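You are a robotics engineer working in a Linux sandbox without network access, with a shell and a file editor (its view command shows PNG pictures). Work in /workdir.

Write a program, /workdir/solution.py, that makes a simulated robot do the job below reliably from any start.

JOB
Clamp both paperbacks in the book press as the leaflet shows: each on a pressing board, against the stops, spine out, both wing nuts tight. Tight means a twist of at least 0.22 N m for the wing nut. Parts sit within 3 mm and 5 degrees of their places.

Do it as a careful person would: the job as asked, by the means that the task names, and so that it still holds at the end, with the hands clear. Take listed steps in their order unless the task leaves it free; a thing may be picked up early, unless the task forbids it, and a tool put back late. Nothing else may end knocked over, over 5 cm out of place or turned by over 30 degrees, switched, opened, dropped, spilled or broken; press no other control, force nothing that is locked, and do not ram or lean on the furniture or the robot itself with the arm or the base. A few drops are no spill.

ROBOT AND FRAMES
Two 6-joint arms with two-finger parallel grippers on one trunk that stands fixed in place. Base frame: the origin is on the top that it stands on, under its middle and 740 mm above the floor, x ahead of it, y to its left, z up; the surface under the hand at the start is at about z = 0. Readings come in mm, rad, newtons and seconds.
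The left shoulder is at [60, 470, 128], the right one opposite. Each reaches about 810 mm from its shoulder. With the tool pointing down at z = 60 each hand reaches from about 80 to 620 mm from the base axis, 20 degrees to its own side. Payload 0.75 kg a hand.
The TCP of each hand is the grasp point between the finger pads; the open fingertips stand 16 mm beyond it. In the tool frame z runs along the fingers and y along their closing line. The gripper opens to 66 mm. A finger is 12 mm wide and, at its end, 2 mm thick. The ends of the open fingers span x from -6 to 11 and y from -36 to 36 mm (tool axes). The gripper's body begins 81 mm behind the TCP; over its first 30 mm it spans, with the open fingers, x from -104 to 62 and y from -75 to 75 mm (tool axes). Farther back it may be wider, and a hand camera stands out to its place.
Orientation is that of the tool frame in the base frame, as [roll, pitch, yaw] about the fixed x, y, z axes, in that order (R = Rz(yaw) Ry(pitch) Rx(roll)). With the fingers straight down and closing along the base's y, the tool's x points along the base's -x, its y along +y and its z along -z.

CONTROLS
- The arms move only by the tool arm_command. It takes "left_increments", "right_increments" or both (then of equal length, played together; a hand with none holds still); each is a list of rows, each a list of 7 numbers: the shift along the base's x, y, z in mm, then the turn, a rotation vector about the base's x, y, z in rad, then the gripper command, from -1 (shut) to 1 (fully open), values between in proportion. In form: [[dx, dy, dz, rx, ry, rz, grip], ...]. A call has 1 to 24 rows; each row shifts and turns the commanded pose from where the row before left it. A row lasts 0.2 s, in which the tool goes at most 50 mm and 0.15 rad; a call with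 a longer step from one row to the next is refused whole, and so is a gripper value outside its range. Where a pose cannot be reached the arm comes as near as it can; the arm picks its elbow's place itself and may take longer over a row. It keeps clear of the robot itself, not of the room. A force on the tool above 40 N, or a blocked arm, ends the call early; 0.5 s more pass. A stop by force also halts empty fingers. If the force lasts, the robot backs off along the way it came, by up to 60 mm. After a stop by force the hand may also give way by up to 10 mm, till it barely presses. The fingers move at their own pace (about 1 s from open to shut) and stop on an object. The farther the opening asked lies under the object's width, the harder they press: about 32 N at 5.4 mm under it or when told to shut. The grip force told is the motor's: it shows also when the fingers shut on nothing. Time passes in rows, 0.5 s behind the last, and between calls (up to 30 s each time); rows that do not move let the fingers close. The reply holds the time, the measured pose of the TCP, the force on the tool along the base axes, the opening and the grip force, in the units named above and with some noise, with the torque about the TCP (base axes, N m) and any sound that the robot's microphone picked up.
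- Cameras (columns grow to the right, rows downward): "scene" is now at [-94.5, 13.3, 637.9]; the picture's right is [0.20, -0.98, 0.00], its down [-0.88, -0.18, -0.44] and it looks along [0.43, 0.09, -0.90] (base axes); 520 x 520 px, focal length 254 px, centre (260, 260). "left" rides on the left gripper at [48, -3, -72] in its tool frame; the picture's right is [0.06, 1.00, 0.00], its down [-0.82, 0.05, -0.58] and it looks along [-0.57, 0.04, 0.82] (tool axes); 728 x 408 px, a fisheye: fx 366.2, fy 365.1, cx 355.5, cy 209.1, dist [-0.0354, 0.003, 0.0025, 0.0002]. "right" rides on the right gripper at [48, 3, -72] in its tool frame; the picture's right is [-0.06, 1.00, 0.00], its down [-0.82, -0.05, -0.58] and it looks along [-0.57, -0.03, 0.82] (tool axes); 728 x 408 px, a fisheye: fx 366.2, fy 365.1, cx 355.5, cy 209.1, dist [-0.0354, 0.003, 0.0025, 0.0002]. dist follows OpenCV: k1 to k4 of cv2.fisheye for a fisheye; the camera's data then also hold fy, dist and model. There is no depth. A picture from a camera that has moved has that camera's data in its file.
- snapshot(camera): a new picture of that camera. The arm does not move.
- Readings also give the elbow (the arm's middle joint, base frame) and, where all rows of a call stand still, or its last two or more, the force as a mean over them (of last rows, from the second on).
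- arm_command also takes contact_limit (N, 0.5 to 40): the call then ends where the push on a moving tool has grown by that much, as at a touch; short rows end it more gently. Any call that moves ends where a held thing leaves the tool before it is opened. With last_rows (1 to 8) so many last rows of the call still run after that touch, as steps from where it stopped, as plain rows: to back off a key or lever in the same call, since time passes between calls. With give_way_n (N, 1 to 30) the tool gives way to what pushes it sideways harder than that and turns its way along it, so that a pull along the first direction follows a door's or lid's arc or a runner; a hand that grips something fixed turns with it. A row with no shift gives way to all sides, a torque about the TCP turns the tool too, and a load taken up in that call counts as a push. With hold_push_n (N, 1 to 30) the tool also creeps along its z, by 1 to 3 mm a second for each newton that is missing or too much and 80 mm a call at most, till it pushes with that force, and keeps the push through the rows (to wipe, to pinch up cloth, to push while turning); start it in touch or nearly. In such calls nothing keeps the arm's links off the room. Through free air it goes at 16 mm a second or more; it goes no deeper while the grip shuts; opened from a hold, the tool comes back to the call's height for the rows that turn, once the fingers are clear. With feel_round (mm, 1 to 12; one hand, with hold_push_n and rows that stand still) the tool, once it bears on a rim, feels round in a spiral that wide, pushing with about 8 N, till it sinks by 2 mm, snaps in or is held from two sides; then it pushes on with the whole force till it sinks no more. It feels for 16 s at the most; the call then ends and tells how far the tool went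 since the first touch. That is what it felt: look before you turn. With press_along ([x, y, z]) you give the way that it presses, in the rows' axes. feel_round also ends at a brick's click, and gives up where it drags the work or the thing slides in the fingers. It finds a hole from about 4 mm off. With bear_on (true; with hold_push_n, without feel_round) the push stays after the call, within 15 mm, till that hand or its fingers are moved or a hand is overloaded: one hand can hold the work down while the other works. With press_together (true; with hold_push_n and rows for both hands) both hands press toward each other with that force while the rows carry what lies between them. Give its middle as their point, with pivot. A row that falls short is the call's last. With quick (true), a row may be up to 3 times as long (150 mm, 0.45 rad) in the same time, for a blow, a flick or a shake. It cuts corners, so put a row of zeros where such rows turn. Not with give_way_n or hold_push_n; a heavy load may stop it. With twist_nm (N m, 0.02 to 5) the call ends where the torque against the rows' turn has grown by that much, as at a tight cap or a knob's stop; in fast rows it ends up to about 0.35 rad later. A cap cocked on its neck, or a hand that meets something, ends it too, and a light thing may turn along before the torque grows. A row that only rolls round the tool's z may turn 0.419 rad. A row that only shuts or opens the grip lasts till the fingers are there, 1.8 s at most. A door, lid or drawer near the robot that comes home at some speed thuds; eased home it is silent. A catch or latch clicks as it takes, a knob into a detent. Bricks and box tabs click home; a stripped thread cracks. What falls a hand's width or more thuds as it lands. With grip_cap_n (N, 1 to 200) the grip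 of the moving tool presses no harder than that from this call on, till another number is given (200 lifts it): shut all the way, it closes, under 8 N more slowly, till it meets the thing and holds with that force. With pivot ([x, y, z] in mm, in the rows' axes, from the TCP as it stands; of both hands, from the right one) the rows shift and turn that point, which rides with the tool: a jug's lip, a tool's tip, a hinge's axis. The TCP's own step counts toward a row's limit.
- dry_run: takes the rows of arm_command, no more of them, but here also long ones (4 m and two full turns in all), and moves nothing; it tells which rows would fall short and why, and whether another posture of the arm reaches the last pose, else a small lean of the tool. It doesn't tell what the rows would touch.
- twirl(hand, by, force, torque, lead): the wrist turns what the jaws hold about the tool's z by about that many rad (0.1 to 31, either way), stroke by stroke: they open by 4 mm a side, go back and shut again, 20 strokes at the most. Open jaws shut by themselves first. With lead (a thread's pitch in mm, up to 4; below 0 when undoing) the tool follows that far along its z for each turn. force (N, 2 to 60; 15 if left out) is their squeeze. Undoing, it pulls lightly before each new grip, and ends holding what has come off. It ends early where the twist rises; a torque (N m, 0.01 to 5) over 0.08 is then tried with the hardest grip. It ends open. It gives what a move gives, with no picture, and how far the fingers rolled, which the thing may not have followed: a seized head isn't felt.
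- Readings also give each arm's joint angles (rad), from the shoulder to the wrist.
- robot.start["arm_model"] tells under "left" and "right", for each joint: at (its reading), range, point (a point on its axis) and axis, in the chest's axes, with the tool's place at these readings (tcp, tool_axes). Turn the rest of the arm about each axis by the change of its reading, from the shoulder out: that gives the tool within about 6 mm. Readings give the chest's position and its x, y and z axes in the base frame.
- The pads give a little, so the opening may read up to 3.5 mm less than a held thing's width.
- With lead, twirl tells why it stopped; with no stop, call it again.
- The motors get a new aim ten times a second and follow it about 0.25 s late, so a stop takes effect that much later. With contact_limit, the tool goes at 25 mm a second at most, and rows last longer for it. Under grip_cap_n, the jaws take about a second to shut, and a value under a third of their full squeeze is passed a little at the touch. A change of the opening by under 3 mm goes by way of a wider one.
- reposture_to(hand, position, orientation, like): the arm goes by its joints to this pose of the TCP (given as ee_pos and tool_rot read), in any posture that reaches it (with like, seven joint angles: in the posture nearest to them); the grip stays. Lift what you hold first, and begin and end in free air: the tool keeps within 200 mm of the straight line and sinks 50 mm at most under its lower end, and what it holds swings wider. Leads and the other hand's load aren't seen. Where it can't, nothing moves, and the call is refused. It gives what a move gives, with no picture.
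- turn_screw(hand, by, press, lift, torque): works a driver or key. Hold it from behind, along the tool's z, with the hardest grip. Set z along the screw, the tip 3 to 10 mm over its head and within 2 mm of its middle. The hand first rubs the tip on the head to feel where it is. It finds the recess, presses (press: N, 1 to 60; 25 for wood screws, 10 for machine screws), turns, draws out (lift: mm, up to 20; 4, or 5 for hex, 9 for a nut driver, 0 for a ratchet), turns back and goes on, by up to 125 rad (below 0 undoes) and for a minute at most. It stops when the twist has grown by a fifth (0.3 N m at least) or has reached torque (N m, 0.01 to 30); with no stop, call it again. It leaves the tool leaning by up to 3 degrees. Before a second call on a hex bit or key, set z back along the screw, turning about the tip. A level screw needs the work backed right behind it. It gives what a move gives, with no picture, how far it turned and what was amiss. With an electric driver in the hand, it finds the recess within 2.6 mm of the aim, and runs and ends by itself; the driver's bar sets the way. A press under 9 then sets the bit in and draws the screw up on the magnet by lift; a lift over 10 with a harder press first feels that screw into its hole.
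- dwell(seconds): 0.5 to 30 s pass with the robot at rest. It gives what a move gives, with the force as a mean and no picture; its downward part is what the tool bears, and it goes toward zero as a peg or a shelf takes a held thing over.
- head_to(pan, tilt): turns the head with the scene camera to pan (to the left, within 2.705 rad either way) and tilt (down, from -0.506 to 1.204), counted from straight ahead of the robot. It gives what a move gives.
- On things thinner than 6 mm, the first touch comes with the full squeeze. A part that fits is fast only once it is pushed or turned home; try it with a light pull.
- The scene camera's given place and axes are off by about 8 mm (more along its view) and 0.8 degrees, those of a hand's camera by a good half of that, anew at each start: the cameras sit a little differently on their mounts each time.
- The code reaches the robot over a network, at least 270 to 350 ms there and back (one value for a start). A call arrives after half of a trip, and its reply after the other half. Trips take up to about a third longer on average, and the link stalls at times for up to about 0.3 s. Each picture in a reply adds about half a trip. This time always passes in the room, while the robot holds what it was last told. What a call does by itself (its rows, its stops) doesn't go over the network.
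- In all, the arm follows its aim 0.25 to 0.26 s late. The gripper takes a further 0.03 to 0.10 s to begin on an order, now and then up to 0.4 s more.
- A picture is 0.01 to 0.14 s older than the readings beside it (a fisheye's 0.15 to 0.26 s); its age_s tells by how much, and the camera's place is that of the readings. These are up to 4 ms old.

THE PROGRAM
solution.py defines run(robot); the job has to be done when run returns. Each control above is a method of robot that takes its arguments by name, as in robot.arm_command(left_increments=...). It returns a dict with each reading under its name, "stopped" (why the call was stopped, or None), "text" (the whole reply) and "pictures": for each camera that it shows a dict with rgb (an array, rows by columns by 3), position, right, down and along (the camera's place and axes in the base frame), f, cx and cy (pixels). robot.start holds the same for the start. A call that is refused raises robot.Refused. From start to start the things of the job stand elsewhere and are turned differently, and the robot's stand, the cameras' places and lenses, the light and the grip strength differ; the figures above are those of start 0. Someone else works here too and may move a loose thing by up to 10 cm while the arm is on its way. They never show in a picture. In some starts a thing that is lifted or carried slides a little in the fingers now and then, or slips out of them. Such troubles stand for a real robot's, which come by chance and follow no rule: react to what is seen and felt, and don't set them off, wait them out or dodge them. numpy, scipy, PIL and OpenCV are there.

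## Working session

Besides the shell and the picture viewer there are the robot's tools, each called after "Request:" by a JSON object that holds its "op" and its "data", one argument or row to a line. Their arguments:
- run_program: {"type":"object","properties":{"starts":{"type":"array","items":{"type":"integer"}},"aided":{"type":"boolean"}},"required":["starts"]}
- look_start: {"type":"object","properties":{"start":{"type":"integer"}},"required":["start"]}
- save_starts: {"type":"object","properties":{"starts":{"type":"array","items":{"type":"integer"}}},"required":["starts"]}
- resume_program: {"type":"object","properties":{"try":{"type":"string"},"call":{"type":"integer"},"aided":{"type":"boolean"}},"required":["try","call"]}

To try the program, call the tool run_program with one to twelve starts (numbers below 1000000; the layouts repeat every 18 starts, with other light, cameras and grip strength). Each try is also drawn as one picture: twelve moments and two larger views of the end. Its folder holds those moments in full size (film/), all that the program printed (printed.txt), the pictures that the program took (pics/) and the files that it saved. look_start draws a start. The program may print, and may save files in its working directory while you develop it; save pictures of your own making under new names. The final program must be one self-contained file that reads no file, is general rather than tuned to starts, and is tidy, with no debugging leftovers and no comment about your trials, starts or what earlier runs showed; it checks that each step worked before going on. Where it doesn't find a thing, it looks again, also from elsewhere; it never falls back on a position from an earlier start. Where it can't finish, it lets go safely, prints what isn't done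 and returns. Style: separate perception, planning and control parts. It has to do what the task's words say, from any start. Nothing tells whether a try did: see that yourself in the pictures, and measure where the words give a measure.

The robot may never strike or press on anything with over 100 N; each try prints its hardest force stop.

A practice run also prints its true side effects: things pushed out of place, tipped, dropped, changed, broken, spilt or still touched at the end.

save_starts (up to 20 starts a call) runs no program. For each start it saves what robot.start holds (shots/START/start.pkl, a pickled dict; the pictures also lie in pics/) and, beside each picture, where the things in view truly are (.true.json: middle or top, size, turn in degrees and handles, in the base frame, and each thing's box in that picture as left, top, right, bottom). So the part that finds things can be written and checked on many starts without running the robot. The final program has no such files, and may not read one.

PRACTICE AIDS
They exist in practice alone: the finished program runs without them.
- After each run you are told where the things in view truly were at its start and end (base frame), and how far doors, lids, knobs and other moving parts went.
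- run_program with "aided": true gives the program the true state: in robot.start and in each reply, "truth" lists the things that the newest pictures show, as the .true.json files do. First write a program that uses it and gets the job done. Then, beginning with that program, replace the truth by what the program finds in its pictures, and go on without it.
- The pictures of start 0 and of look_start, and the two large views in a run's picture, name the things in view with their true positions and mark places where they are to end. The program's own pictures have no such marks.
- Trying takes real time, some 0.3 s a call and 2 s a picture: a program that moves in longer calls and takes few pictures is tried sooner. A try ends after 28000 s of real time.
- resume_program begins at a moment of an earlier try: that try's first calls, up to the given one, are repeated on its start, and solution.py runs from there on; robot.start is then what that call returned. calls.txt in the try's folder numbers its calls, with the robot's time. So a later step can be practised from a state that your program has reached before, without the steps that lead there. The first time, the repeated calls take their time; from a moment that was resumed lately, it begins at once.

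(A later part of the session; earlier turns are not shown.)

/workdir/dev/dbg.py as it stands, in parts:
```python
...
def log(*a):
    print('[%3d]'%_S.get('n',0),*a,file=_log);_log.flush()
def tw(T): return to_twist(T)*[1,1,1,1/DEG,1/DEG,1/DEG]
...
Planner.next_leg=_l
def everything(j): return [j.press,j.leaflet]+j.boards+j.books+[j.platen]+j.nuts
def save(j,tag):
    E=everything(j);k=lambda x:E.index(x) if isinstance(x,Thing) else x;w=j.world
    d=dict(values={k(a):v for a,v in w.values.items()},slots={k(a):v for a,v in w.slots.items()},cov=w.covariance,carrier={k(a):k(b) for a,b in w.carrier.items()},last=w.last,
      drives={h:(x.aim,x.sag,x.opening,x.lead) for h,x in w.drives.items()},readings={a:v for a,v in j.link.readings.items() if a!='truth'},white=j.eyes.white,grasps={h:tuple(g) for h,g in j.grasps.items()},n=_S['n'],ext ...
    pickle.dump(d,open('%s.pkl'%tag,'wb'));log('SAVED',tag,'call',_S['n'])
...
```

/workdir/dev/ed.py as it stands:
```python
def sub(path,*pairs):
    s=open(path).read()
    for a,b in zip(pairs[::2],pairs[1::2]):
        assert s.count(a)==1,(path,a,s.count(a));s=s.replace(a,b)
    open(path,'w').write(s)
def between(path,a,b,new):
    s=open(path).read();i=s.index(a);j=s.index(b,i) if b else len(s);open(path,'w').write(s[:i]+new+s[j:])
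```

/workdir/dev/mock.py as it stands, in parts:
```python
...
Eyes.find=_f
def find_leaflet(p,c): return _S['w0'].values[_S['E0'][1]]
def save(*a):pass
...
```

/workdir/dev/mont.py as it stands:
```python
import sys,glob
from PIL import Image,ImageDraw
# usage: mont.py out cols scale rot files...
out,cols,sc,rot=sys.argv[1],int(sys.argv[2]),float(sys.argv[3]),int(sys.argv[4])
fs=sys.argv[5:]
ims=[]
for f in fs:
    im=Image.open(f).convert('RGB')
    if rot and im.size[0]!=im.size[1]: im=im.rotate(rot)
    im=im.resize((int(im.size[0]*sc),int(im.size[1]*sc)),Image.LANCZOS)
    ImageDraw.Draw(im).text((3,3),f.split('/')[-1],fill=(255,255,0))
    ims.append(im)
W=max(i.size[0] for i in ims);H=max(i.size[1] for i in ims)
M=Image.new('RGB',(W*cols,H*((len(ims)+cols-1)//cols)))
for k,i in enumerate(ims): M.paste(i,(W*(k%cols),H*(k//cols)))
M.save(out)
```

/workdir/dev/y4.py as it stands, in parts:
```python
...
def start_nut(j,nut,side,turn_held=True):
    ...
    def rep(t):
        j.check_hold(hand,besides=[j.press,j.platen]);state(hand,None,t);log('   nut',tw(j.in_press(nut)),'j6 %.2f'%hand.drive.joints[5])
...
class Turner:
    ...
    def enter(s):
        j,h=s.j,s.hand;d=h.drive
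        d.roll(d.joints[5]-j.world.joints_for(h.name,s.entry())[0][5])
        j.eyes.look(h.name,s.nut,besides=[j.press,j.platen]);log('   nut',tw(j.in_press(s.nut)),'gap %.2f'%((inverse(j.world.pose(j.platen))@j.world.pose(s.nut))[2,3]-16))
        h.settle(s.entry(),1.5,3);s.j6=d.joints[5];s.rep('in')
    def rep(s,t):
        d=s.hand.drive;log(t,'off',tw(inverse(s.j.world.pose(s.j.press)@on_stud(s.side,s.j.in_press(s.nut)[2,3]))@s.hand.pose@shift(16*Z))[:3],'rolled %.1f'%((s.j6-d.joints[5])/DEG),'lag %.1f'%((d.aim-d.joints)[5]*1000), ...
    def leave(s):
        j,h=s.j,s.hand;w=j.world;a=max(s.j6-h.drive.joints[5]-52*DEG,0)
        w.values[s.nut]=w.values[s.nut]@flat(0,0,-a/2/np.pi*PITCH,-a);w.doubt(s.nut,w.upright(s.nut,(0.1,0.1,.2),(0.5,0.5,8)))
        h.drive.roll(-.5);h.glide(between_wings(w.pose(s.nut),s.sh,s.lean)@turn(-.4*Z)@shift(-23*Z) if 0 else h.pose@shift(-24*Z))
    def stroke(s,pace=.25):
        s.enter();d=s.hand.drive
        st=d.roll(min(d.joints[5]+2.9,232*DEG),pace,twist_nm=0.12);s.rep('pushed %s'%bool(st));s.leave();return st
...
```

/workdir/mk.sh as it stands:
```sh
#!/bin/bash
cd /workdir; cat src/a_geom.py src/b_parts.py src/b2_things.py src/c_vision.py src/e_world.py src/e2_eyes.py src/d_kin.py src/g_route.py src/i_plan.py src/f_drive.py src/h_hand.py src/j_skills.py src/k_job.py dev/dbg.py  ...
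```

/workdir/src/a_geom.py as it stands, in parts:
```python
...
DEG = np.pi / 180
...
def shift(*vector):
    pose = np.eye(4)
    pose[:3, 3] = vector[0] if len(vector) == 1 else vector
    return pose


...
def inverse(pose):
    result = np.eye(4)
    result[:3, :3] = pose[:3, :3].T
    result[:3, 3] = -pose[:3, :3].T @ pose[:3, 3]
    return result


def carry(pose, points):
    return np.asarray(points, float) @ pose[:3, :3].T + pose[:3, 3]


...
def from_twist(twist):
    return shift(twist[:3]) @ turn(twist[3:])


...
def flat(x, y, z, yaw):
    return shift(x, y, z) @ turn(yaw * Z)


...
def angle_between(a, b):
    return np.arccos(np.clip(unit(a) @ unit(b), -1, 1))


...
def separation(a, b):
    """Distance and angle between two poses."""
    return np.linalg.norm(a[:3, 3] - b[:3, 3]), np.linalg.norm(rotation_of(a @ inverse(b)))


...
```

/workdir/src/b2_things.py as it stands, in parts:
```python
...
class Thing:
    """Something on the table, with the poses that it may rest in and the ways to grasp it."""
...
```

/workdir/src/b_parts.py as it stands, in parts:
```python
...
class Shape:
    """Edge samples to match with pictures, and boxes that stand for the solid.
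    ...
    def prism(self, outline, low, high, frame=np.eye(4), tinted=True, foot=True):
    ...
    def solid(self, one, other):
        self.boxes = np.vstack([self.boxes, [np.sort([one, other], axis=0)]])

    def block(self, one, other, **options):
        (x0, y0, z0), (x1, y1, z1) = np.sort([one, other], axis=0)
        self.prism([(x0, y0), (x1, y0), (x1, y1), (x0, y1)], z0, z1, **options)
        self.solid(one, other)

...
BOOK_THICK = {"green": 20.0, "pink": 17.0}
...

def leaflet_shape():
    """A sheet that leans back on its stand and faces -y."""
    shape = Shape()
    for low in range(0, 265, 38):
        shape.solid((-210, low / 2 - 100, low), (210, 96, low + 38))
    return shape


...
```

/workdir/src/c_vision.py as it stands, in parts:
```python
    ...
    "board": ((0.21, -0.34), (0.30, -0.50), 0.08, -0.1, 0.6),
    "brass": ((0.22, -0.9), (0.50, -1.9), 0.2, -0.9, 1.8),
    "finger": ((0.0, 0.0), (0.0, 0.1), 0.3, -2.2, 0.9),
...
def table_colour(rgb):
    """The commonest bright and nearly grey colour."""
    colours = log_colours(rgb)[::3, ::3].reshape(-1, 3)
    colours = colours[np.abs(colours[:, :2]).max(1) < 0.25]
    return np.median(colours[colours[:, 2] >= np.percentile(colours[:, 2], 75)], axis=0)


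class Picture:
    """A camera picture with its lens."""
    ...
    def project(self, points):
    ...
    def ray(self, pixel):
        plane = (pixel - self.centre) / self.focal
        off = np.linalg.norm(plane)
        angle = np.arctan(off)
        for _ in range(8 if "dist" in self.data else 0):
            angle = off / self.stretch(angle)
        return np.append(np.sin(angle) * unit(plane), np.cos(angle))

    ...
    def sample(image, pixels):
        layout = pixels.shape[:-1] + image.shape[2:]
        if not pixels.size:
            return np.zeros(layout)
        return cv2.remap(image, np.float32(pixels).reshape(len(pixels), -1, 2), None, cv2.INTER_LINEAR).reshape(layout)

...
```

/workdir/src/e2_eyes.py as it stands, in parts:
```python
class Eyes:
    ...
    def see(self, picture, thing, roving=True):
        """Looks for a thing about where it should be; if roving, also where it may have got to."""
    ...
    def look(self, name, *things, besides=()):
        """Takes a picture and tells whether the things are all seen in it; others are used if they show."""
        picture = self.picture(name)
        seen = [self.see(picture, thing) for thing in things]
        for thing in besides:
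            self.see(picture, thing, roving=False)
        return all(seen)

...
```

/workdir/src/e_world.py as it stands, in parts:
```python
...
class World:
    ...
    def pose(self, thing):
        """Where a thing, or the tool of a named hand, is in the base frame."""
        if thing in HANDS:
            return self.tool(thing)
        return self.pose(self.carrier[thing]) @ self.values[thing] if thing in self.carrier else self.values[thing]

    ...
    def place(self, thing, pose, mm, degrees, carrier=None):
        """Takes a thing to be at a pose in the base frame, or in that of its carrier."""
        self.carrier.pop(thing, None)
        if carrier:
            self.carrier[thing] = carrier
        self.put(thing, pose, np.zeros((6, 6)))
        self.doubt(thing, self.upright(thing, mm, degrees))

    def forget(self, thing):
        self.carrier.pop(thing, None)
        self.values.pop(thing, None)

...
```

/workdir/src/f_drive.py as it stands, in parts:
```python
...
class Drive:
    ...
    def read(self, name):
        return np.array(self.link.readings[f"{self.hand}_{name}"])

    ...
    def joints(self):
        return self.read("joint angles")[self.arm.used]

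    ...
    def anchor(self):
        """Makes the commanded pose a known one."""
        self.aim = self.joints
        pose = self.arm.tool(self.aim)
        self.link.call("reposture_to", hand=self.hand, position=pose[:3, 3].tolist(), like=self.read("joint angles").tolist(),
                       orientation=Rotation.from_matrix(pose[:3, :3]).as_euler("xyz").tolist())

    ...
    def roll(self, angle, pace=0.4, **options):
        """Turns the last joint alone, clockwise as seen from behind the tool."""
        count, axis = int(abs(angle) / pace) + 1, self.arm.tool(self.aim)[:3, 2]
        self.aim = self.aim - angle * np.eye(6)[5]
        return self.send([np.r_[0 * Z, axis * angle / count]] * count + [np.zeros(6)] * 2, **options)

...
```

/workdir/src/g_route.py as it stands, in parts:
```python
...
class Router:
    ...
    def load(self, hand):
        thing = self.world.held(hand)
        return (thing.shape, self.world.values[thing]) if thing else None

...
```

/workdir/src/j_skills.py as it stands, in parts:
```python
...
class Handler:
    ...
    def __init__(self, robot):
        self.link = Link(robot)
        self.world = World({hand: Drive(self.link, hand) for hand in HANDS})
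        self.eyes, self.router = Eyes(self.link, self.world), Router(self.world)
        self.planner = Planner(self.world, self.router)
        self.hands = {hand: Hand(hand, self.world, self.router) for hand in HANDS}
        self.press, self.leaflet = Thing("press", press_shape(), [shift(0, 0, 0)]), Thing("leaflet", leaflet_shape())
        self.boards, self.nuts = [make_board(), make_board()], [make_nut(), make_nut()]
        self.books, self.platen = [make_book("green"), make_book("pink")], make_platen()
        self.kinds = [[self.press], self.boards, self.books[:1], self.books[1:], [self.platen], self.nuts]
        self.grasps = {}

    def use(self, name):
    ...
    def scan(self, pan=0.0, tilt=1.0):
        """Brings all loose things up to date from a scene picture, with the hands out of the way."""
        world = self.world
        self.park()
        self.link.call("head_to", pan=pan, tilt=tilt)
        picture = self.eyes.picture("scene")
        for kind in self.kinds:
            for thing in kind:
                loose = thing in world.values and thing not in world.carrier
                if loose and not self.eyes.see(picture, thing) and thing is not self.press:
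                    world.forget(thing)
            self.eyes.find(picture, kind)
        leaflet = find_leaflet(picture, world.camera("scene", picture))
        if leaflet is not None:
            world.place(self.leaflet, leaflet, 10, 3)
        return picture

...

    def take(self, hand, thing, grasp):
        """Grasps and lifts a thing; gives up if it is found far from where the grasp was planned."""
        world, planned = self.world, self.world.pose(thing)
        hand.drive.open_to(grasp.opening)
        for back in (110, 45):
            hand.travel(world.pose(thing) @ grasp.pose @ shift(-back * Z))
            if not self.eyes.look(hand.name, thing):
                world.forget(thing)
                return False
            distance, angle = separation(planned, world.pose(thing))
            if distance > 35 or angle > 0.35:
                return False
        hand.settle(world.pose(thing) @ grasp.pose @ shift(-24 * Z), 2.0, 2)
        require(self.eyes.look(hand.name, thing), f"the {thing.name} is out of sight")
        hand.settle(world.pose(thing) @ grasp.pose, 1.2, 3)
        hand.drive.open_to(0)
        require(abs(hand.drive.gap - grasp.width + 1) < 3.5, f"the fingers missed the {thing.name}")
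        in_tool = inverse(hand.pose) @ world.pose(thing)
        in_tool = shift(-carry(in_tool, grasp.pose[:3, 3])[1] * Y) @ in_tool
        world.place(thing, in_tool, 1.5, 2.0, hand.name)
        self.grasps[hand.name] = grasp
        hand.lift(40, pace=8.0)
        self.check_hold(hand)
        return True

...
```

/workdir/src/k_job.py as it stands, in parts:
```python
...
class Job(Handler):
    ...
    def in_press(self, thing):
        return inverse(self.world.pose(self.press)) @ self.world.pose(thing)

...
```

```bash
cd /workdir; cat dev/v1.py; cat > dev/r1.py <<'E'
import sys,json,glob
src=''.join(open('/workdir/src/'+f).read() for f in('a_geom.py','b_parts.py','b2_things.py','c_vision.py'))
exec(src)
np.set_printoptions(suppress=True,precision=1,linewidth=190)
def loadp(b):
    d=json.load(open(b+'.json'));d['rgb']=cv2.imread(b+'.png')[:,:,::-1];return d
from scipy.optimize import least_squares
# pixels in the 180-degree turned pictures
def un(p): return np.array([727,407])-np.array(p,float)
d=loadp('/workdir/runs/021_start7/pics/456_right');p=Picture(d,table_colour(d['rgb']))
im=cv2.resize(d['rgb'][::-1,::-1,::-1],None,fx=2,fy=2,interpolation=cv2.INTER_CUBIC);cv2.imwrite('/tmp/a.png',im)
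d=loadp('/workdir/runs/021_start7/pics/349_right');im=cv2.resize(d['rgb'][::-1,::-1,::-1],None,fx=2,fy=2,interpolation=cv2.INTER_CUBIC);cv2.imwrite('/tmp/b.png',im)
E
python dev/r1.py
```

```text
import pickle,json,time,sys,glob
for f in('a_geom','b_parts','b2_things','c_vision','d_kin'): exec(open(f'/workdir/src/{f}.py').read())
np.set_printoptions(suppress=True,precision=2,linewidth=170)
def loadp(path,white=None):
    p=json.load(open(path+'.json'));p['rgb']=cv2.imread(path+'.png')[:,:,::-1].copy();return Picture(p,table_colour(p['rgb']) if white is None else white)
def sheet(ims,cols,name='/workdir/pics/m.png'):
    while len(ims)%cols: ims.append(0*ims[0])
    cv2.imwrite(name,np.vstack([np.hstack(ims[i:i+cols]) for i in range(0,len(ims),cols)]))
def draw(pic,items,sc=1.,text=''):
    im=cv2.resize(pic.data['rgb'][:,:,::-1],None,fx=sc,fy=sc,interpolation=cv2.INTER_CUBIC)
    for shape,T in items:
        s=Sighting(pic,shape,T)
        for x in s.pixels[s.clear]: cv2.circle(im,tuple((((x+.5)*sc-.5)*8).round().astype(int)),5,(0,0,255),-1,cv2.LINE_AA,3)
    im=im[::-1,::-1].copy() if 'dist' in pic.data else im
    cv2.putText(im,text,(3,12),0,.4,(0,255,255));return im
STAND=turn(-np.pi/2*X)
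SH={'press base':press_shape(),'pressing board':eared_shape('board',9),'press platen':platen_shape(),'green paperback':book_shape('green'),'pink paperback':book_shape('pink'),'wing nut':nut_shape()}
def truepose(t):
    x,y,z=t['centre'];n=t['name'];a=t['yaw']*DEG
    if 'paperback' in n: return flat(x,y,z-.5,a+np.pi/2)@STAND
    T=flat(x,y,z,a)
    if n=='wing nut' and t['tilt']>30: T=T@turn(t['tilt']*DEG*X)
    return T@shift(0,0,-t['size'][2]/2)
```

View /tmp/a.png

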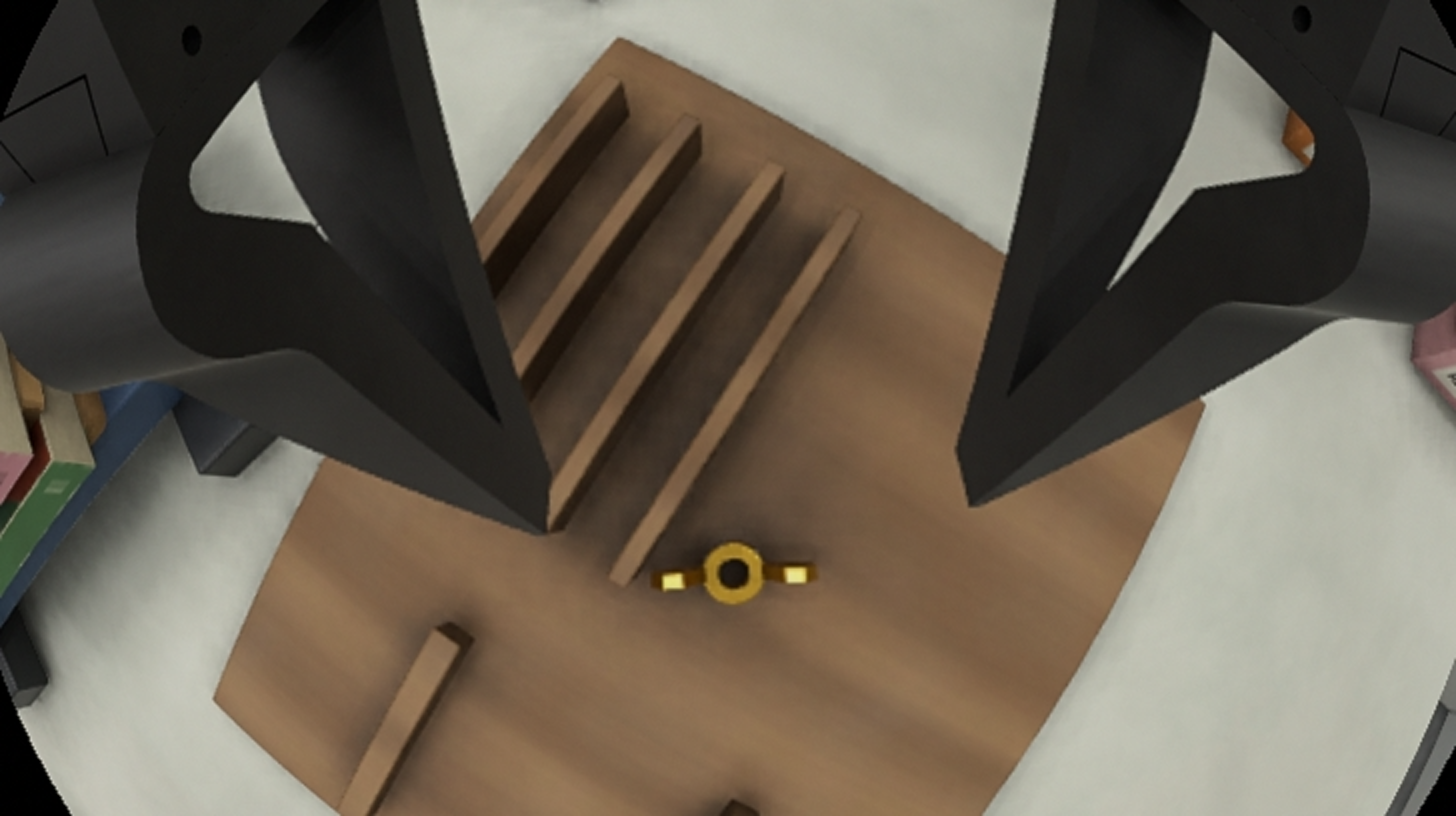

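```bash
cd /workdir; cat > dev/r1.py <<'E'
exec(open('/workdir/dev/v1.py').read())
from scipy.optimize import least_squares
un=lambda p: np.array([727,407])-((np.array(p,float)+.5)/2-.5)
p=loadp('/workdir/runs/021_start7/pics/456_right')
T0=inverse(p.given_pose)@flat(355,-170,0,-np.pi/2)
def hit(T,px,z):
    C=inverse(T);r=C[:3,:3]@p.ray(un(px));return C[:3,3]+r*(z-C[2,3])/r[2]
def res(x):
    T=T0@from_twist(x);o=[]
    for px,q in(((618,38),(-120,140)),((214,698),(-120,-140)),((1204,403),(120,140))): o+=list(hit(T,px,8)[:2]-q)
    o+=[hit(T,(1003,255),8)[1]-140,hit(T,(985,812),8)[0]-120,hit(T,(335,808),8)[1]+140,hit(T,(322,460),8)[0]+120]
    return o
s=least_squares(res,np.zeros(6));print(s.fun,s.x);T=T0@from_twist(s.x)
for n,px,z in(('r1',(611,77),30),('r1',(624,84),30),('r2',(685,115),30),('r2',(699,123),30),('r3',(768,162),30),('r3',(784,171),30),('r4',(846,207),30),('r4',(861,216),30),('r4 near',(609,579),30),('r4 near',(626,588),30),('r1 foot',(627,115),8),('r2 foot',(701,152),8),('rail',(434,628),22),('rail',(461,645),22),('rail foot',(474,639),8),('rail2',(722,811),22),('rail2 foot',(735,799),8)):
    print(n,hit(T,px,z))
for px in((900,450),(1000,700),(300,600),(700,400)): print(p.sample(np.float32(p.colours),un(px)[None,None])[0,0])
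for s in (0,3,7,12):
    q=loadp(f'/workdir/shots/{s}/pics/000_scene');t=[x for x in json.load(open(f'/workdir/shots/{s}/pics/000_scene.true.json'))['things'] if x['name']=='press parts holder'][0]
    P=inverse(q.given_pose)@flat(*t['centre'][:2],0,t['yaw']*DEG)
    print(q.sample(np.float32(q.colours),q.project(carry(P,[[(60,60,8),(20,90,8),(80,-20,8)]]))))
E
python dev/r1.py
```

```text
[-0.11  0.12  0.26  0.15 -0.31 -0.27 -0.23  0.75  0.23 -0.59] [10.6   8.82 -6.62  0.02 -0.08 -0.01]
r1 [-100.69  115.18   30.  ]
r1 [-95.62 115.    30.  ]
r2 [-73.46 115.03  30.  ]
r2 [-68.44 114.85  30.  ]
r3 [-44.79 114.45  30.  ]
r3 [-39.49 114.46  30.  ]
r4 [-19.2  114.47  30.  ]
r4 [-14.31 114.47  30.  ]
r4 near [-18.92  -5.27  30.  ]
r4 near [-13.95  -4.81  30.  ]
r1 foot [-98.03 115.25   8.  ]
r2 foot [-69.39 115.99   8.  ]
rail [-54.56 -49.17  22.  ]
rail [-45.16 -48.33  22.  ]
rail foot [-45.54 -49.6    8.  ]
rail2 [ 42.65 -48.98  22.  ]
rail2 foot [ 47.05 -48.87   8.  ]
[ 0.26 -0.24 -0.61]
[ 0.26 -0.24 -0.59]
[ 0.23 -0.21 -0.48]
[ 0.19 -0.13 -1.31]
[[[ 0.26 -0.24 -0.57]
  [ 0.28 -0.21 -0.9 ]
  [ 0.24 -0.21 -0.75]]]
[[[ 0.27 -0.24 -0.59]
  [ 0.26 -0.28 -0.79]
  [ 0.26 -0.22 -0.67]]]
[[[ 0.26 -0.24 -0.71]
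  [ 0.28  0.1  -0.05]
  [-0.18  0.3  -0.54]]]
[[[ 0.25 -0.26 -0.55]
  [ 0.28 -0.24 -0.79]
  [ 0.26 -0.23 -0.63]]]
```

```bash
cd /workdir; python - <<'E'
import sys;sys.path.insert(0,'dev')
from ed import *
sub('src/b_parts.py','''def leaflet_shape():''','''RACK_SLOTS = {"green": (-85, 55), "pink": (-29.5, 55)}


def rack_shape():
    """The parts holder: a plate with ribs on either side of each book, and two rails."""
    shape = Shape("wood")
    shape.prism([(-120, -140), (120, -140), (120, 140), (-120, 140)], 0, 8)
    shape.solid((-120, -140, 0), (120, 140, 5))
    for (colour, (x, y)), side in itertools.product(RACK_SLOTS.items(), (-1, 1)):
        middle = x + side * (BOOK_THICK[colour] / 2 + 4)
        shape.block((middle - 2.5, y - 60, 8), (middle + 2.5, y + 60, 30), tinted=False, foot=False)
    for side in (-1, 1):
        shape.block((side * 45.5, -127, 8), (side * 54.5, -49, 22), tinted=False, foot=False)
    return shape


def leaflet_shape():''')
sub('src/c_vision.py','''    "brass":''','''    "wood": ((0.22, -0.19), (0.28, -0.26), 0.07, -0.9, 0.7),
    "brass":''')
sub('src/c_vision.py','''def find_leaflet(''','''def rack_under(green, pink):
    """The pose of the parts holder if the books at these poses stand in it, else None."""
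    across = (pink - green)[:3, 3]
    normals = [np.sign(book[:3, 2] @ across) * book[:3, 2] for book in (green, pink)]
    if abs(np.linalg.norm(across) - 55) > 12 or max(angle_between(normal, across) for normal in normals) > 0.35:
        return None
    frame = flat(*(green + pink)[:2, 3] / 2, 0, np.arctan2(*np.sum(normals, axis=0)[1::-1]))
    return frame @ shift(*-np.mean(list(RACK_SLOTS.values()), axis=0), 0)


def find_leaflet(''')
sub('src/j_skills.py','''        self.grasps = {}
''','''        self.rack, self.grasps = Thing("parts holder", rack_shape()), {}
''','''        leaflet = find_leaflet(''','''        if self.rack not in world.values and all(book in world.values for book in self.books):
            rack = rack_under(*map(world.pose, self.books))
            if rack is not None:
                world.place(self.rack, rack, (12, 12, 0.5), (0.2, 0.2, 3))
                self.eyes.see(picture, self.rack, roving=False)
        leaflet = find_leaflet(''','''            if not self.eyes.look(hand.name, thing):
                world.forget(thing)
                return False
            distance''','''            if not self.eyes.look(hand.name, thing, besides=self.beside(thing)):
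                world.forget(thing)
                return False
            distance''','''    def take(self''','''    def beside(self, thing):
        """The parts holder, if the fingers have to mind it."""
        known = thing in self.nuts and self.rack in self.world.values
        return [self.rack] if known and separation(self.world.pose(thing), self.world.pose(self.rack))[0] < 220 else []

    def take(self''')
sub('dev/dbg.py','+[j.platen]+j.nuts','+[j.platen]+j.nuts+[j.rack]')
E
cat dev/mock.py dev/mock_extra.py mock.sh; cat dev/plan_test.py
```

```text
import sys;args=sys.argv[1:];__name__='x'
exec(open('/workdir/dev/plan_test.py').read())
VERB=args and args[0]=='-v'
if VERB:
    args=args[1:]
    def log(*a): print(*a)
class Mock:
    Refused=Exception
    def __init__(s,k):
        s.start=pickle.load(open(f'/workdir/shots/{k}/start.pkl','rb'));s.r={a:b for a,b in s.start.items() if a!='pictures'};s.k=k;s.rows=0;s.calls=0
        s.arm={h:Kinematics(s.r['arm_model'][h],s.r['chest position']) for h in HANDS}
        s.T={h:s.arm[h].tool(np.array(s.r[h+'_joint angles'])[s.arm[h].used]) for h in HANDS}
    def arm_command(s,**k):
        s.calls+=1
        for h in HANDS:
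            rows=k.get(h+'_increments',[]);assert len(rows)<=24
            for r in rows:
                s.rows+=1;assert np.linalg.norm(r[:3])<=50 and np.linalg.norm(r[3:6])<=.419,r
                T=turn(r[3:6])@s.T[h];T[:3,3]=s.T[h][:3,3]+r[:3];s.T[h]=T
                q,sp=s.arm[h].solve(T)
                if sp<0 or s.arm[h].room(q)<0: print('  OUT OF REACH',h,sp,q,sys._getframe(5).f_code.co_name)
                s.r[h+'_joint angles']=list(np.insert(q,2,0));g=33*(r[6]+1)
                if g<1:
                    j=_S['job'];w=j.world;th=w.held(h)
                    g=j.grasps[h].width if th else min([(np.dot((1,60),separation(w.pose(t)@x.pose,T)),x.width) for t in w.things for x in t.grasps])[1]
                s.r[h+'_finger_gap']=g
        return dict(s.r)
    def reposture_to(s,**k): return dict(s.r)
    def head_to(s,**k): return dict(s.r)
    def dwell(s,**k): return dict(s.r)
    def snapshot(s,camera): s.calls+=1;return dict(stopped=None,pictures=s.start['pictures'])
Drive.BAND=Drive.BAND*1e-6
class FP:
    def __init__(s,n): s.name=n;s.given_pose=np.eye(4)
Eyes.picture=lambda s,n,**k:(s.link.call('snapshot',camera=n),FP(n))[1];Eyes.see=lambda s,p,t,**k:True;Eyes.check_fingers=lambda s,h:True
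def _f(s,p,things):
    j=_S['job'];E=everything(j)
    for t in things:
        if t not in s.world.values: s.world.place(t,_S['w0'].values[_S['E0'][E.index(t)]],1,1)
Eyes.find=_f
def find_leaflet(p,c): return _S['w0'].values[_S['E0'][1]]
def save(*a):pass
if os.path.exists('/workdir/dev/mock_extra.py'): exec(open('/workdir/dev/mock_extra.py').read())
for k in map(int,args):
    j0,bare=make(k);_S['w0']=j0.world;_S['E0']=everything(j0);Eyes.bare_table=lambda s,p:bare
    m=Mock(k);t=time.time();run(m);print('start',k,'calls',m.calls,'rows',m.rows,'%.0fs'%(time.time()-t),flush=True)
_route=Router.route
def _r(s,hand,goal,**k):
    r=_route(s,hand,goal,**k)
    if r is None:
        d=s.world.drives[hand];end=s.world.joints_for(hand,goal)[0];print(' start',d.joints/DEG,'end',end/DEG,goal[:3,3])
        obs=s.obstacles(beside=hand);names=[t.name for t in s.world.things if not s.world.holder(t)]+['hand','fore','mast']
        for h in(0,260,380):
            up,down=np.vstack(s.way_out(hand,s.world.tool(hand),h,130)),np.vstack(s.way_out(hand,goal,h,130))[::-1];path=np.vstack([up,np.linspace(up[-1],down[0],30),down]);o=''
            for q in path[::4]:
                L=s.limbs(hand,q,d.gap,s.load(hand));c=[(clearance(*l,*ob),i,n) for i,l in enumerate(L) for ob,n in zip(obs,names)]+[(lowest(*l)-25,i,'floor') for i,l in enumerate(L)]
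                c=min(c);o+=' %d:%d%s'%(c[0],c[1],c[2][:3]) if c[0]<26 else ' .'
            print('  ',h,'jump %.2f %.2f'%(np.abs(np.diff(up,axis=0)).max(),np.abs(np.diff(down,axis=0)).max()),o)
    return r
Router.route=_r
#!/bin/bash
export OMP_NUM_THREADS=1 OPENBLAS_NUM_THREADS=1
(python /workdir/dev/mock.py 0 1 2 3 4 5 6 7 8 > /tmp/a.txt 2>&1 & python /workdir/dev/mock.py 9 10 11 12 13 14 15 16 17 > /tmp/b.txt 2>&1; wait); cat /tmp/a.txt /tmp/b.txt
import os,sys;os.makedirs('/tmp/w',exist_ok=True);os.chdir('/tmp/w')
import json,glob
src=open('/workdir/solution.py').read();exec(src)
def log(*a):pass
def layout(s):
    T={}
    for f in glob.glob(f'/workdir/shots/{s}/pics/*.true.json'):
        for t in json.load(open(f))['things']: T[(t['name'],tuple(t['centre']))]=t
    return list(T.values())
def truepose(t):
    x,y,z=t['centre'];n=t['name'];a=t['yaw']*DEG
    if 'paperback' in n: return flat(x,y,z-.5,a-np.pi/2)@STANDING
    T=flat(x,y,z,a)
    if n=='wing nut' and t['tilt']>30: T=T@turn(t['tilt']*DEG*X)
    return T@shift(0,0,-t['size'][2]/2)
def make(s):
    class R: start=pickle.load(open(f'/workdir/shots/{s}/start.pkl','rb'))
    j=Job(R());w=j.world;L=layout(s);by=lambda n:[t for t in L if t['name']==n]
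    for n,ths in(('press base',[j.press]),('pressing board',j.boards),('green paperback',j.books[:1]),('pink paperback',j.books[1:]),('press platen',[j.platen]),('wing nut',j.nuts),('book press leaflet',[j.leaflet])):
        for t,th in zip(by(n),ths): w.place(th,truepose(t),1,1)
    if j.leaflet not in w.values: w.place(j.leaflet,flat(540 if s==6 else 630,100,0,-np.pi/2),1,1)
    boxes=[(inverse(flat(*t['centre'],t['yaw']*DEG)),np.array(t['size'][:2])/2+18) for t in L if t['name'] in('press base','press parts holder','board rest','book press leaflet','press platen')]
    def bare(p):
        ok=(np.hypot(p[...,0],p[...,1])>66)&((p[...,0]>0)|(abs(p[...,1])>70))&(p[...,0]>-80)
        for T,h in boxes: ok&=(np.abs(carry(T,p)[...,:2])>h).any(-1)
        return ok
    return j,bare
def chain(j,bare,thing,targets,grasps):
    out='';t=time.time()
    for _ in range(4):
        leg=j.planner.next_leg(thing,targets,grasps) or j.planner.next_leg(thing,targets,grasps,j.handover_places(thing,bare))
        if not leg: return out+'NONE'
        T=leg.stop.poses[0];i=[i for i,g in enumerate(thing.grasps) if g is leg.grasp][0]
        out+='%s%d'%(leg.hand[0].upper(),i)
        if leg.final: return out+'/%d'%round(angle_between((T@leg.grasp.pose)[:3,2],-Z)/DEG)+('(%.0fs)'%(time.time()-t) if time.time()-t>3 else '')
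        out+='>%d,%d%s>'%(T[0,3],T[1,3],'h' if T[2,3]>100 else '');j.world.place(thing,T,1,1)
    return out+'LOOP'
if __name__=='__main__':
  for s in map(int,sys.argv[1:]):
    j,bare=make(s);w=j.world;P=w.pose(j.press);level=BED;o=[]
    for i in range(2):
        b=j.boards[i];o.append('b:'+chain(j,bare,b,plate_stops(P,level),b.grasps));j.stow(b,shift(0,0,level));level+=9
        b=j.books[i];o.append('B:'+chain(j,bare,b,book_stops(P,b,level),b.grasps));j.stow(b,book_seat(b,level))
        n,tl=j.planner.choose(spine_pushes(P@book_seat(b,level),32,3),[b]);o.append('push:'+(n[0]+'%d'%round(angle_between(tl[0][:3,2],-Z)/DEG) if n else 'NONE'));level+=2*b.shape.bounds[1,2]
    b=j.platen;o.append('P:'+chain(j,bare,b,plate_stops(P,level),b.grasps));j.stow(b,shift(0,0,level));level+=16
    for side,b in zip((-1,1),j.nuts): o.append('n:'+chain(j,bare,b,nut_stops(P,side,level),b.grasps[:2]));w.forget(b)
    print(s,' '.join(o),flush=True)
```

```bash
cd /workdir; cat > dev/y5.py <<'E'
exec(open('/workdir/dev/y4.py').read())
def run(robot):
    j=load(robot,'/workdir/runs/021_start7/down1.pkl');w=j.world
    w.place(j.rack,flat(358,-166,0,-88*DEG),(12,12,.5),(.2,.2,3))
    try:
        nut,side=j.nuts[1],-1
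        start_nut(j,nut,side,False);save(j,'started%d'%side)
        t=Turner(j,nut,side,22*DEG)
        for k in range(14):
            if j.in_press(nut)[2,3]<122.9: break
            t.stroke()
        save(j,'down%d'%side)
    except Exception:
        log(traceback.format_exc());print(traceback.format_exc()[-400:])
E
./mk.sh dev/y5.py
```

```text
(no output)
```

Request:
{"op": "resume_program", "data": {
  "try": "021_start7",
  "call": 398
}}

```text
start 7: the program ran to its end; ended at 1374 s after 142 calls; force stops 0; side effects: none; picture: runs/022_start7/film.png
truly, at the start (base frame, mm): press base middle [238.0, 77.0, 67.0], turned -21.0 degrees; pressing board middle [277.0, 488.0, 27.0], turned -127.0 degrees; green paperback middle [410.0, -85.0, 61.0], turned -90.0 degrees; pressing board middle [371.0, 416.0, 27.0], turned -127.0 degrees; pink paperback middle [410.0, -140.0, 61.0], turned -90.0 degrees; press platen middle [267.0, -170.0, 43.0], turned -90.0 degrees; wing nut middle [373.0, -268.0, 20.0], turned 86.0 degrees; wing nut middle [418.0, -261.0, 20.0], turned -51.0 degrees; press parts holder middle [355.0, -170.0, 15.0], turned -90.0 degrees; book press leaflet middle [600.0, 180.0, 133.0], turned -89.0 degrees; board rest middle [324.0, 452.0, 11.0], turned -127.0 degrees
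truly, at the end (base frame, mm): press base middle [238.0, 77.0, 67.0], turned -21.0 degrees; pressing board middle [237.0, 76.0, 55.0], turned -21.0 degrees; green paperback middle [234.0, 73.0, 69.0], turned -96.0 degrees; pressing board middle [238.0, 77.0, 83.0], turned 159.0 degrees; pink paperback middle [236.0, 71.0, 96.0], turned -58.0 degrees; press platen middle [239.0, 78.0, 126.0], turned 159.0 degrees; wing nut middle [322.0, 45.0, 134.0], turned -100.0 degrees; wing nut middle [154.0, 109.0, 135.0], turned 17.0 degrees; press parts holder middle [355.0, -170.0, 15.0], turned -90.0 degrees; board rest middle [324.0, 452.0, 11.0], turned -127.0 degrees; book press leaflet middle [600.0, 180.0, 133.0], turned -89.0 degrees
```

```bash
cd /workdir; grep -v 'see .* \(press\|platen\) OK' runs/022_start7/log.txt | cut -c1-190 | head -90
```

```text
[  0] left joint diff [ 0. -3.  2.  2. -2. -1.]
[  0] right joint diff [2. 0. 0. 2. 0. 2.]
[398] PLAN wing nut places 0 0.2s ('right', 'grasp', [2], 'final', array([ 154.8,  109.8,  128.1,    0.8,   -0.1, -155.6]))
[401]  see right wing nut OK (151 0.86 0.74) chi 3 d [ 6.   2.1  6.3 -0.8  3.1 -1.1] at [ 418.4 -258.9   20.7] yaw 129.6 up [-1.  -1.  57.3] 
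[401]  see right parts holder OK (261 0.91 0.87) chi 5 d [ 2.  -3.6  1.7  0.3 -0.3 -1.6] at [ 354.9 -168.2   15.4] yaw -89.5 up [-0.1  0.2 57.3] 
[403]  see right wing nut OK (153 0.00 -0.00) (151 0.80 0.53) chi 7366 d [ 96.3 -12.8  -0.   -0.4   0.4  -3.4] at [ 367.2 -176.7   20.1] yaw 126.1 up [-1.5 -0.8 57.3] 
[403]  see right parts holder OK (181 0.88 0.91) chi 3 d [ 0.2 -0.6  0.6  0.2 -0.3 -0. ] at [ 354.5 -168.2   15.6] yaw -89.6 up [-0.2  0.2 57.3] 
[403] PLAN wing nut places 0 0.1s None
[406]  see scene wing nut OK (143 0.91 0.42) chi 0 d [-0.2 -0.3  0.1  0.1  0.1 -0.2] at [ 367.7 -176.5   19.7] yaw 126.0 up [-1.4 -0.9 57.3] 
[406] PLAN wing nut places 3457 5.1s ('right', 'grasp', [26], 'via', array([130., -30.,   0.,   0.,   0., 120.]))
[409]  see right wing nut OK (106 0.98 0.67) chi 5 d [-0.5 -1.7  0.5  1.4  0.1 -0.3] at [ 368.2 -176.4   19.6] yaw 125.8 up [-0.6 -0.2 57.3] 
[409]  see right parts holder OK (271 0.99 0.96) chi 6 d [ 0.7  0.2  1.4  0.3 -0.2  0.1] at [ 355.4 -168.5   15.8] yaw -89.6 up [-0.2  0.3 57.3] 
[411]  see right wing nut OK (116 0.92 0.72) chi 2 d [-0.2 -0.4  1.   0.3 -0.1 -0.3] at [ 368.3 -176.2   19.6] yaw 125.7 up [-0.3 -0.1 57.3] 
[411]  see right parts holder OK (267 0.88 0.96) chi 1 d [ 0.1  0.1  0.4  0.1 -0.1  0.1] at [ 355.5 -168.5   15.8] yaw -89.6 up [-0.2  0.3 57.3] 
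[413]  see right wing nut OK (116 0.82 0.74) chi 4 d [-0.5 -0.3  0.8  0.4  0.2 -0.4] at [ 368.3 -176.2   19.7] yaw 125.5 up [-0.2  0.2 57.3] 
[417]  see right wing nut OK (101 0.75 0.68) chi 0 d [ 0.2 -0.   0.1 -0.3  0.4  0.1] at [ 365.4 -176.5   53.3] yaw 125.5 up [ 0.4  0.7 57.3] held [-0.6 -0.1 -0.4 -0.3  0.5  0.1]
[420]  see right wing nut OK (101 0.85 0.53) chi 1 d [ 0.1  0.1  0.1  0.4 -0.2  0. ] at [135.3 -29.3  57.8] yaw 119.7 up [-0.1 -0.6 57.3] held [-0.5  0.  -0.3 -0.   0.4  0.1]
[426]  see right wing nut OK (116 0.85 0.84) chi 0 d [ 0.2 -0.2 -0.1  0.1 -0.   0.4] at [130.4 -28.9  11. ] yaw 120.4 up [ 0.   0.  57.3] 
[426] PLAN wing nut places 0 0.1s ('left', 'grasp', [1], 'final', array([154.9, 109.9, 127.8,  -0.4,  -0.5,  99.4]))
[431]  see left wing nut OK (156 0.94 0.42) chi 3 d [-0.  -0.6 -2.5 -0.3  0.2 -0.1] at [130.6 -28.8  10.5] yaw 120.3 up [-0.1  0.  57.3] 
[433]  see left wing nut OK (152 0.88 0.40) chi 1 d [-0.3 -0.8 -0.4 -0.   0.1 -0.1] at [130.8 -28.7  10.4] yaw 120.3 up [-0.1  0.1 57.3] 
[435]  see left wing nut OK (153 0.80 0.35) chi 0 d [-0.  -0.3 -0.1 -0.  -0.1 -0.1] at [130.9 -28.7  10.4] yaw 120.3 up [-0.1  0.  57.3] 
[439]  see left wing nut OK (126 0.79 0.38) chi 0 d [ 0.  -0.5 -0.5  0.  -0.6 -0. ] at [129.1 -25.   38.2] yaw 120.2 up [ 0.6 -1.7 57.3] held [ 0.1  0.6 -0.4  0.2 -0.6 -0. ]
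[439] sweep 34 34
[443]  see left wing nut OK (122 0.70 0.35) (123 0.73 0.36) chi 1 d [ 0.1  0.2 -0.4  0.  -0.4 -0.1] at [153.2 110.  192. ] yaw -6.8 up [-1.2  1.3 57.3] held [ 0.2  0.7 -0.7  0.2 -0.9 -0.1]
[443] high left at [153.7 110.4 205.2]  F [-3.1 11.7 -3.8] T [0.3  0.15 0.  ] gap 41.7 27.6
[443]    nut [-90.2   0.5 181.6  -1.4  -1.   13.8] j6 2.71
[446]  see left wing nut OK (126 0.71 0.34) (126 0.69 0.36) chi 0 d [ 0.1  0.1 -0.1  0.1 -0.  -0.1] at [153.8 110.6 156.2] yaw -6.7 up [-0.4 -0.4 57.3] held [ 0.3  0.7 -0.7  0.2 -0.9 -0.1]
[446] low left at [153.9 110.4 169. ]  F [-1.3  1.4  1.5] T [-0.35  0.    0.06] gap 41.7 28.1
[446]    nut [-90.9   1.  145.3  -0.1   0.2  13.7] j6 2.71
[450]  see left wing nut OK (127 0.35 0.17) (126 0.75 0.35) chi 95 d [-0.1 -0.   1.5  6.   0.3 -0.2] at [154.6 110.3 141.1] yaw -5.9 up [-1.1 -6.4 56.9] held [ 0.1  1.9  0.8  6.2 -0.6 -0.3]
[450] rubbed left at [154.6 109.3 152.5]  F [-0.1  8.1 -2.8] T [-0.41 -0.02  0.  ] gap 41.7 28.0
[450]    nut [-90.4   1.2 130.4   6.1   1.   14.7] j6 2.73
[454]  see left wing nut OK (158 0.72 0.34) (158 0.77 0.29) chi 20 d [-0.2 -0.  -2.5 -4.5 -0.7 -0. ] at [154.4 110.4 139.2] yaw -5.9 up [-1.2 -2.5 57.2] 
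[454]  see left platen FAIL (114 0.81 0.64) chi 71 d [ 2.4 -0.3  0.1  0.5  0.2  0.2] at [238.3  80.  127.4] yaw -20.7 up [-0.5  0.  57.3] 
[454]    nut [-90.1   0.9 128.3   2.5  -0.1  14.8]
[454] SAVED started-1 call 454
[454] turner left 22.0
[458]  see left wing nut OK (147 0.86 0.13) chi 6 d [-0.1 -0.4 -0.4 -1.6  0.   0.1] at [154.7 110.4 139.1] yaw -5.8 up [-1.2 -1.6 57.3] 
[458]    nut [-91.    0.5 127.6   1.5  -0.6  14.8] gap 5.78
[459] in off [-0.4  0.  15.5] rolled 0.0 lag 1.9 twist -0.020 F [-0.9 -2.6  7.5] gap 23.9 0.1
[460] STOPPED arm_command stopped in row 5 (left hand): the torque grew by the amount asked; the commanded pose is now the measured one
[460] pushed True off [ 1.9 -0.4 15.5] rolled 46.3 lag 0.0 twist -0.042 F [-1.1  2.9 -2.3] gap 23.9 0.0
[464]  see left wing nut OK (146 0.85 0.13) chi 7 d [  0.9  -0.   -0.9  -1.5  -0.5 -13. ] at [153.8 110.4 138.4] yaw -18.8 up [-1.6 -0.2 57.3] 
[464]    nut [-91.    0.1 127.5   0.3  -1.4   1.7] gap 5.66
[466] in off [-1.1 -0.3 14.4] rolled 0.0 lag -26.0 twist -0.052 F [ 1.2 -2.1  6.9] gap 23.9 0.0
[467] STOPPED arm_command stopped in row 16 (left hand): the torque grew by the amount asked; the commanded pose is now the measured one
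[467] pushed True off [ 1.9  4.1 11.5] rolled 200.9 lag 0.0 twist -0.047 F [-0.4  4.8 -3.2] gap 23.9 0.1
[471]  see left wing nut OK (157 0.76 0.17) chi 2 d [-0.9  0.2  0.4  0.1 -0.5 -3.1] at [153.7 110.3 137.9] yaw -170.9 up [-1.7  0.2 57.3] 
[471]    nut [ -91.1    0.1  127.1    2.1   -0.3 -150.3] gap 5.27
[473] in off [-1.5 -0.8 13.7] rolled 0.0 lag 9.0 twist 0.040 F [  4.2 -13.7   3.2] gap 23.9 0.0
[474] pushed False off [-1.8  0.1 14.1] rolled 230.9 lag -10.2 twist -0.032 F [ 1.3 -9.5  3.5] gap 23.9 0.2
[478]  see left wing nut FAIL (147 0.85 0.10) (146 0.86 0.10) chi 2 d [ 1.3 -0.6 -0.1 -0.2  0.5 -4. ] at [153.6 110.4 137.4] yaw 10.2 up [-2.1  0.3 57.3] 
[478]    nut [-91.1   0.1 126.5  -0.2  -1.6  30.8] gap 4.66
[481] in off [-1.5 -0.5 15.2] rolled 0.0 lag 7.0 twist 0.041 F [  5.1 -14.4   3.2] gap 23.8 0.1
[482] pushed False off [-3.   1.5 18.9] rolled 230.6 lag -17.2 twist 0.199 F [-0.8  5.9  3.8] gap 24.3 1.4
[486]  see left wing nut OK (158 0.82 0.15) chi 2 d [-0.9  0.4 -0.4 -0.1 -0.7  5.2] at [153.8 110.4 136.7] yaw -163.2 up [-1.5  0.4 57.3] 
[486]    nut [ -91.2    0.   125.9    1.7   -0.7 -142.6] gap 4.03
[489] in off [-2.7 -1.  15.2] rolled 0.0 lag 15.4 twist 0.009 F [ 2.3 -1.5  7.6] gap 24.0 0.0
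[490] pushed False off [ 0.8  1.  10.1] rolled 230.3 lag -14.7 twist 0.017 F [ 2.7 -3.5  8. ] gap 24.0 0.1
[494]  see left wing nut FAIL (147 0.84 0.10) (146 0.83 0.10) chi 3 d [ 1.4 -0.3 -0.2  0.3  0.6 -6. ] at [153.7 110.3 136.1] yaw 18.6 up [-1.8  0.5 57.3] 
[494]    nut [-91.2   0.  125.3  -0.5  -1.3  39.1] gap 3.45
[497] in off [-1.1  0.7 13.8] rolled 0.0 lag 10.1 twist 0.054 F [  3.6 -10.3   0. ] gap 24.0 0.2
[498] pushed False off [-1.4  1.2 14.4] rolled 231.2 lag -3.1 twist 0.006 F [ 0.2 -7.3 -2.7] gap 24.4 1.2
[502]  see left wing nut OK (157 0.82 0.14) chi 2 d [-1.   0.8 -0.  -0.3 -0.4 -0.6] at [153.9 110.3 135.5] yaw -161.3 up [-1.4  0.3 57.3] 
[502]    nut [ -91.2    0.   124.9    1.4   -0.5 -140.7] gap 3.03
[505] in off [-1.3 -0.4 14. ] rolled 0.0 lag 9.2 twist 0.051 F [  5.  -12.6   2.2] gap 23.9 0.0
[506] pushed False off [-2.7  1.5 18.2] rolled 230.8 lag -11.0 twist 0.041 F [-1.1 -2.3  6.9] gap 24.0 1.6
[510]  see left wing nut OK (157 0.82 0.15) chi 2 d [ 1.1 -0.6 -0.3  0.1  0.3  3.4] at [153.9 110.3 135.1] yaw 23.2 up [-1.4  0.3 57.3] 
[510]    nut [-91.2   0.  124.4  -0.5  -1.   43.8] gap 2.45
[513] in off [-1.6  0.7 14.2] rolled 0.0 lag 6.0 twist 0.030 F [  5.  -13.3   1.7] gap 23.7 0.1
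[514] pushed False off [-1.7  1.9 13.3] rolled 230.5 lag -20.1 twist -0.002 F [ 1.1 -6.9 -1.3] gap 24.0 0.0
[518]  see left wing nut OK (157 0.80 0.14) chi 1 d [-1.   0.3 -0.4 -0.2 -0.3  0.8] at [154.  110.2 134.5] yaw -154.6 up [-1.2  0.4 57.3] 
[518]    nut [ -91.3    0.   123.9    1.1   -0.5 -134. ] gap 1.97
[521] in off [-1.7  0.2 15.4] rolled 0.0 lag 7.5 twist -0.010 F [ 0.3 -1.   3.8] gap 23.5 0.0
[522] STOPPED arm_command stopped in row 8 (left hand): the torque grew by the amount asked; the commanded pose is now the measured one
[522] pushed True off [ 1.6  1.8 15.3] rolled 74.9 lag 0.0 twist -0.034 F [-1.5  2.2 -0.7] gap 23.5 0.1
[526]  see left wing nut OK (105 0.86 0.12) chi 20 d [ -0.5  -0.7  -0.2   0.4  -0.7 -34.5] at [154.  110.2 134.6] yaw 148.1 up [-0.7  0.7 57.3] 
[526]    nut [-91.5  -0.2 123.8  -1.1   1.1 168.6] gap 1.86
[529] in off [-1.6  0.5 12.5] rolled 0.0 lag -12.7 twist -0.008 F [0.6 2.2 3.1] gap 23.5 0.0
[530] pushed False off [0.8 7.7 9.6] rolled 206.2 lag -8.7 twist 0.147 F [ 2.6 13.4  3.5] gap 23.4 0.0
[534]  see left wing nut OK (157 0.78 0.14) chi 10 d [ 1.5 -0.4 -0.1  0.2 -0.4 21.9] at [153.9 110.1 134. ] yaw 15.6 up [-1.2  0.6 57.3] 
[534]    nut [-91.4  -0.2 123.2  -0.7  -0.8  36.2] gap 1.27
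[537] in off [-2.5 -0.9 14.5] rolled 0.0 lag -23.4 twist -0.075 F [-1.3  1.1 -9.3] gap 23.6 0.0
[538] pushed False off [-1.9  1.7 22.1] rolled 233.4 lag 1.5 twist 0.074 F [-1.7 11.7 -2.4] gap 23.9 0.9
[540] SAVED down-1 call 540
```

```bash
cd /workdir; cat > dev/y6.py <<'E'
exec(open('/workdir/dev/y4.py').read())
def run(robot):
    j=load(robot,'/workdir/runs/022_start7/down-1.pkl');w=j.world
    try:
        j.hands['left'].drive.anchor()
        def go(i,limit,budget):
            nut,side=j.nuts[i],(1,-1)[i]
            t=Turner(j,nut,side);t.enter();d=t.hand.drive
            d.roll(42*DEG);o=[]
            while d.twist<limit and t.j6-d.joints[5]<(52+budget)*DEG:
                d.roll((10 if d.twist<.13 else 3)*DEG);o.append('%.1f:%.2f(%d)'%((t.j6-d.joints[5])/DEG,d.twist,(d.aim-d.joints)[5]*1000))
            log('NUT',i,limit,' '.join(o));t.rep('end');hit=d.twist>=limit;t.leave()
            j.eyes.look(t.hand.name,nut,besides=[j.press,j.platen]);log('   after',tw(j.in_press(nut)),'platen',tw(j.in_press(j.platen)))
            return hit
        for k in range(8):
            a=go(0,.16,110);b=go(1,.16,70)
            if a and b: break
        save(j,'snug')
        for limit in(.3,.45,.6):
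            go(0,limit,100);go(1,limit,100)
        save(j,'tight')
    except Exception:
        log(traceback.format_exc());print(traceback.format_exc()[-400:])
E
./mk.sh dev/y6.py; python dev/mont.py /tmp/m.png 2 1 0 runs/022_start7/ov_0450_left.jpg runs/022_start7/ov_0478_left.jpg runs/022_start7/ov_0417_right.jpg runs/021_start7/ov_0386_left.jpg
```

```text
(no output)
```

Request:
{"op": "resume_program", "data": {
  "try": "022_start7",
  "call": 540
}}

```text
start 7: the program ran to its end; ended at 1870 s after 267 calls; force stops 0; side effects: none; picture: runs/023_start7/film.png
truly, at the start (base frame, mm): press base middle [238.0, 77.0, 67.0], turned -21.0 degrees; pressing board middle [277.0, 488.0, 27.0], turned -127.0 degrees; green paperback middle [410.0, -85.0, 61.0], turned -90.0 degrees; pressing board middle [371.0, 416.0, 27.0], turned -127.0 degrees; pink paperback middle [410.0, -140.0, 61.0], turned -90.0 degrees; press platen middle [267.0, -170.0, 43.0], turned -90.0 degrees; wing nut middle [373.0, -268.0, 20.0], turned 86.0 degrees; wing nut middle [418.0, -261.0, 20.0], turned -51.0 degrees; press parts holder middle [355.0, -170.0, 15.0], turned -90.0 degrees; book press leaflet middle [600.0, 180.0, 133.0], turned -89.0 degrees; board rest middle [324.0, 452.0, 11.0], turned -127.0 degrees
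truly, at the end (base frame, mm): press base middle [234.0, 66.0, 67.0], turned -15.0 degrees; pressing board middle [233.0, 66.0, 55.0], turned -15.0 degrees; green paperback middle [230.0, 62.0, 69.0], turned -24.0 degrees; pressing board middle [234.0, 67.0, 85.0], turned 165.0 degrees; pink paperback middle [233.0, 61.0, 98.0], turned -15.0 degrees; press platen middle [235.0, 67.0, 128.0], turned 165.0 degrees; wing nut middle [321.0, 43.0, 132.0], turned 73.0 degrees; wing nut middle [147.0, 90.0, 138.0], turned -168.0 degrees; press parts holder middle [355.0, -170.0, 15.0], turned -90.0 degrees; board rest middle [324.0, 452.0, 11.0], turned -127.0 degrees
```

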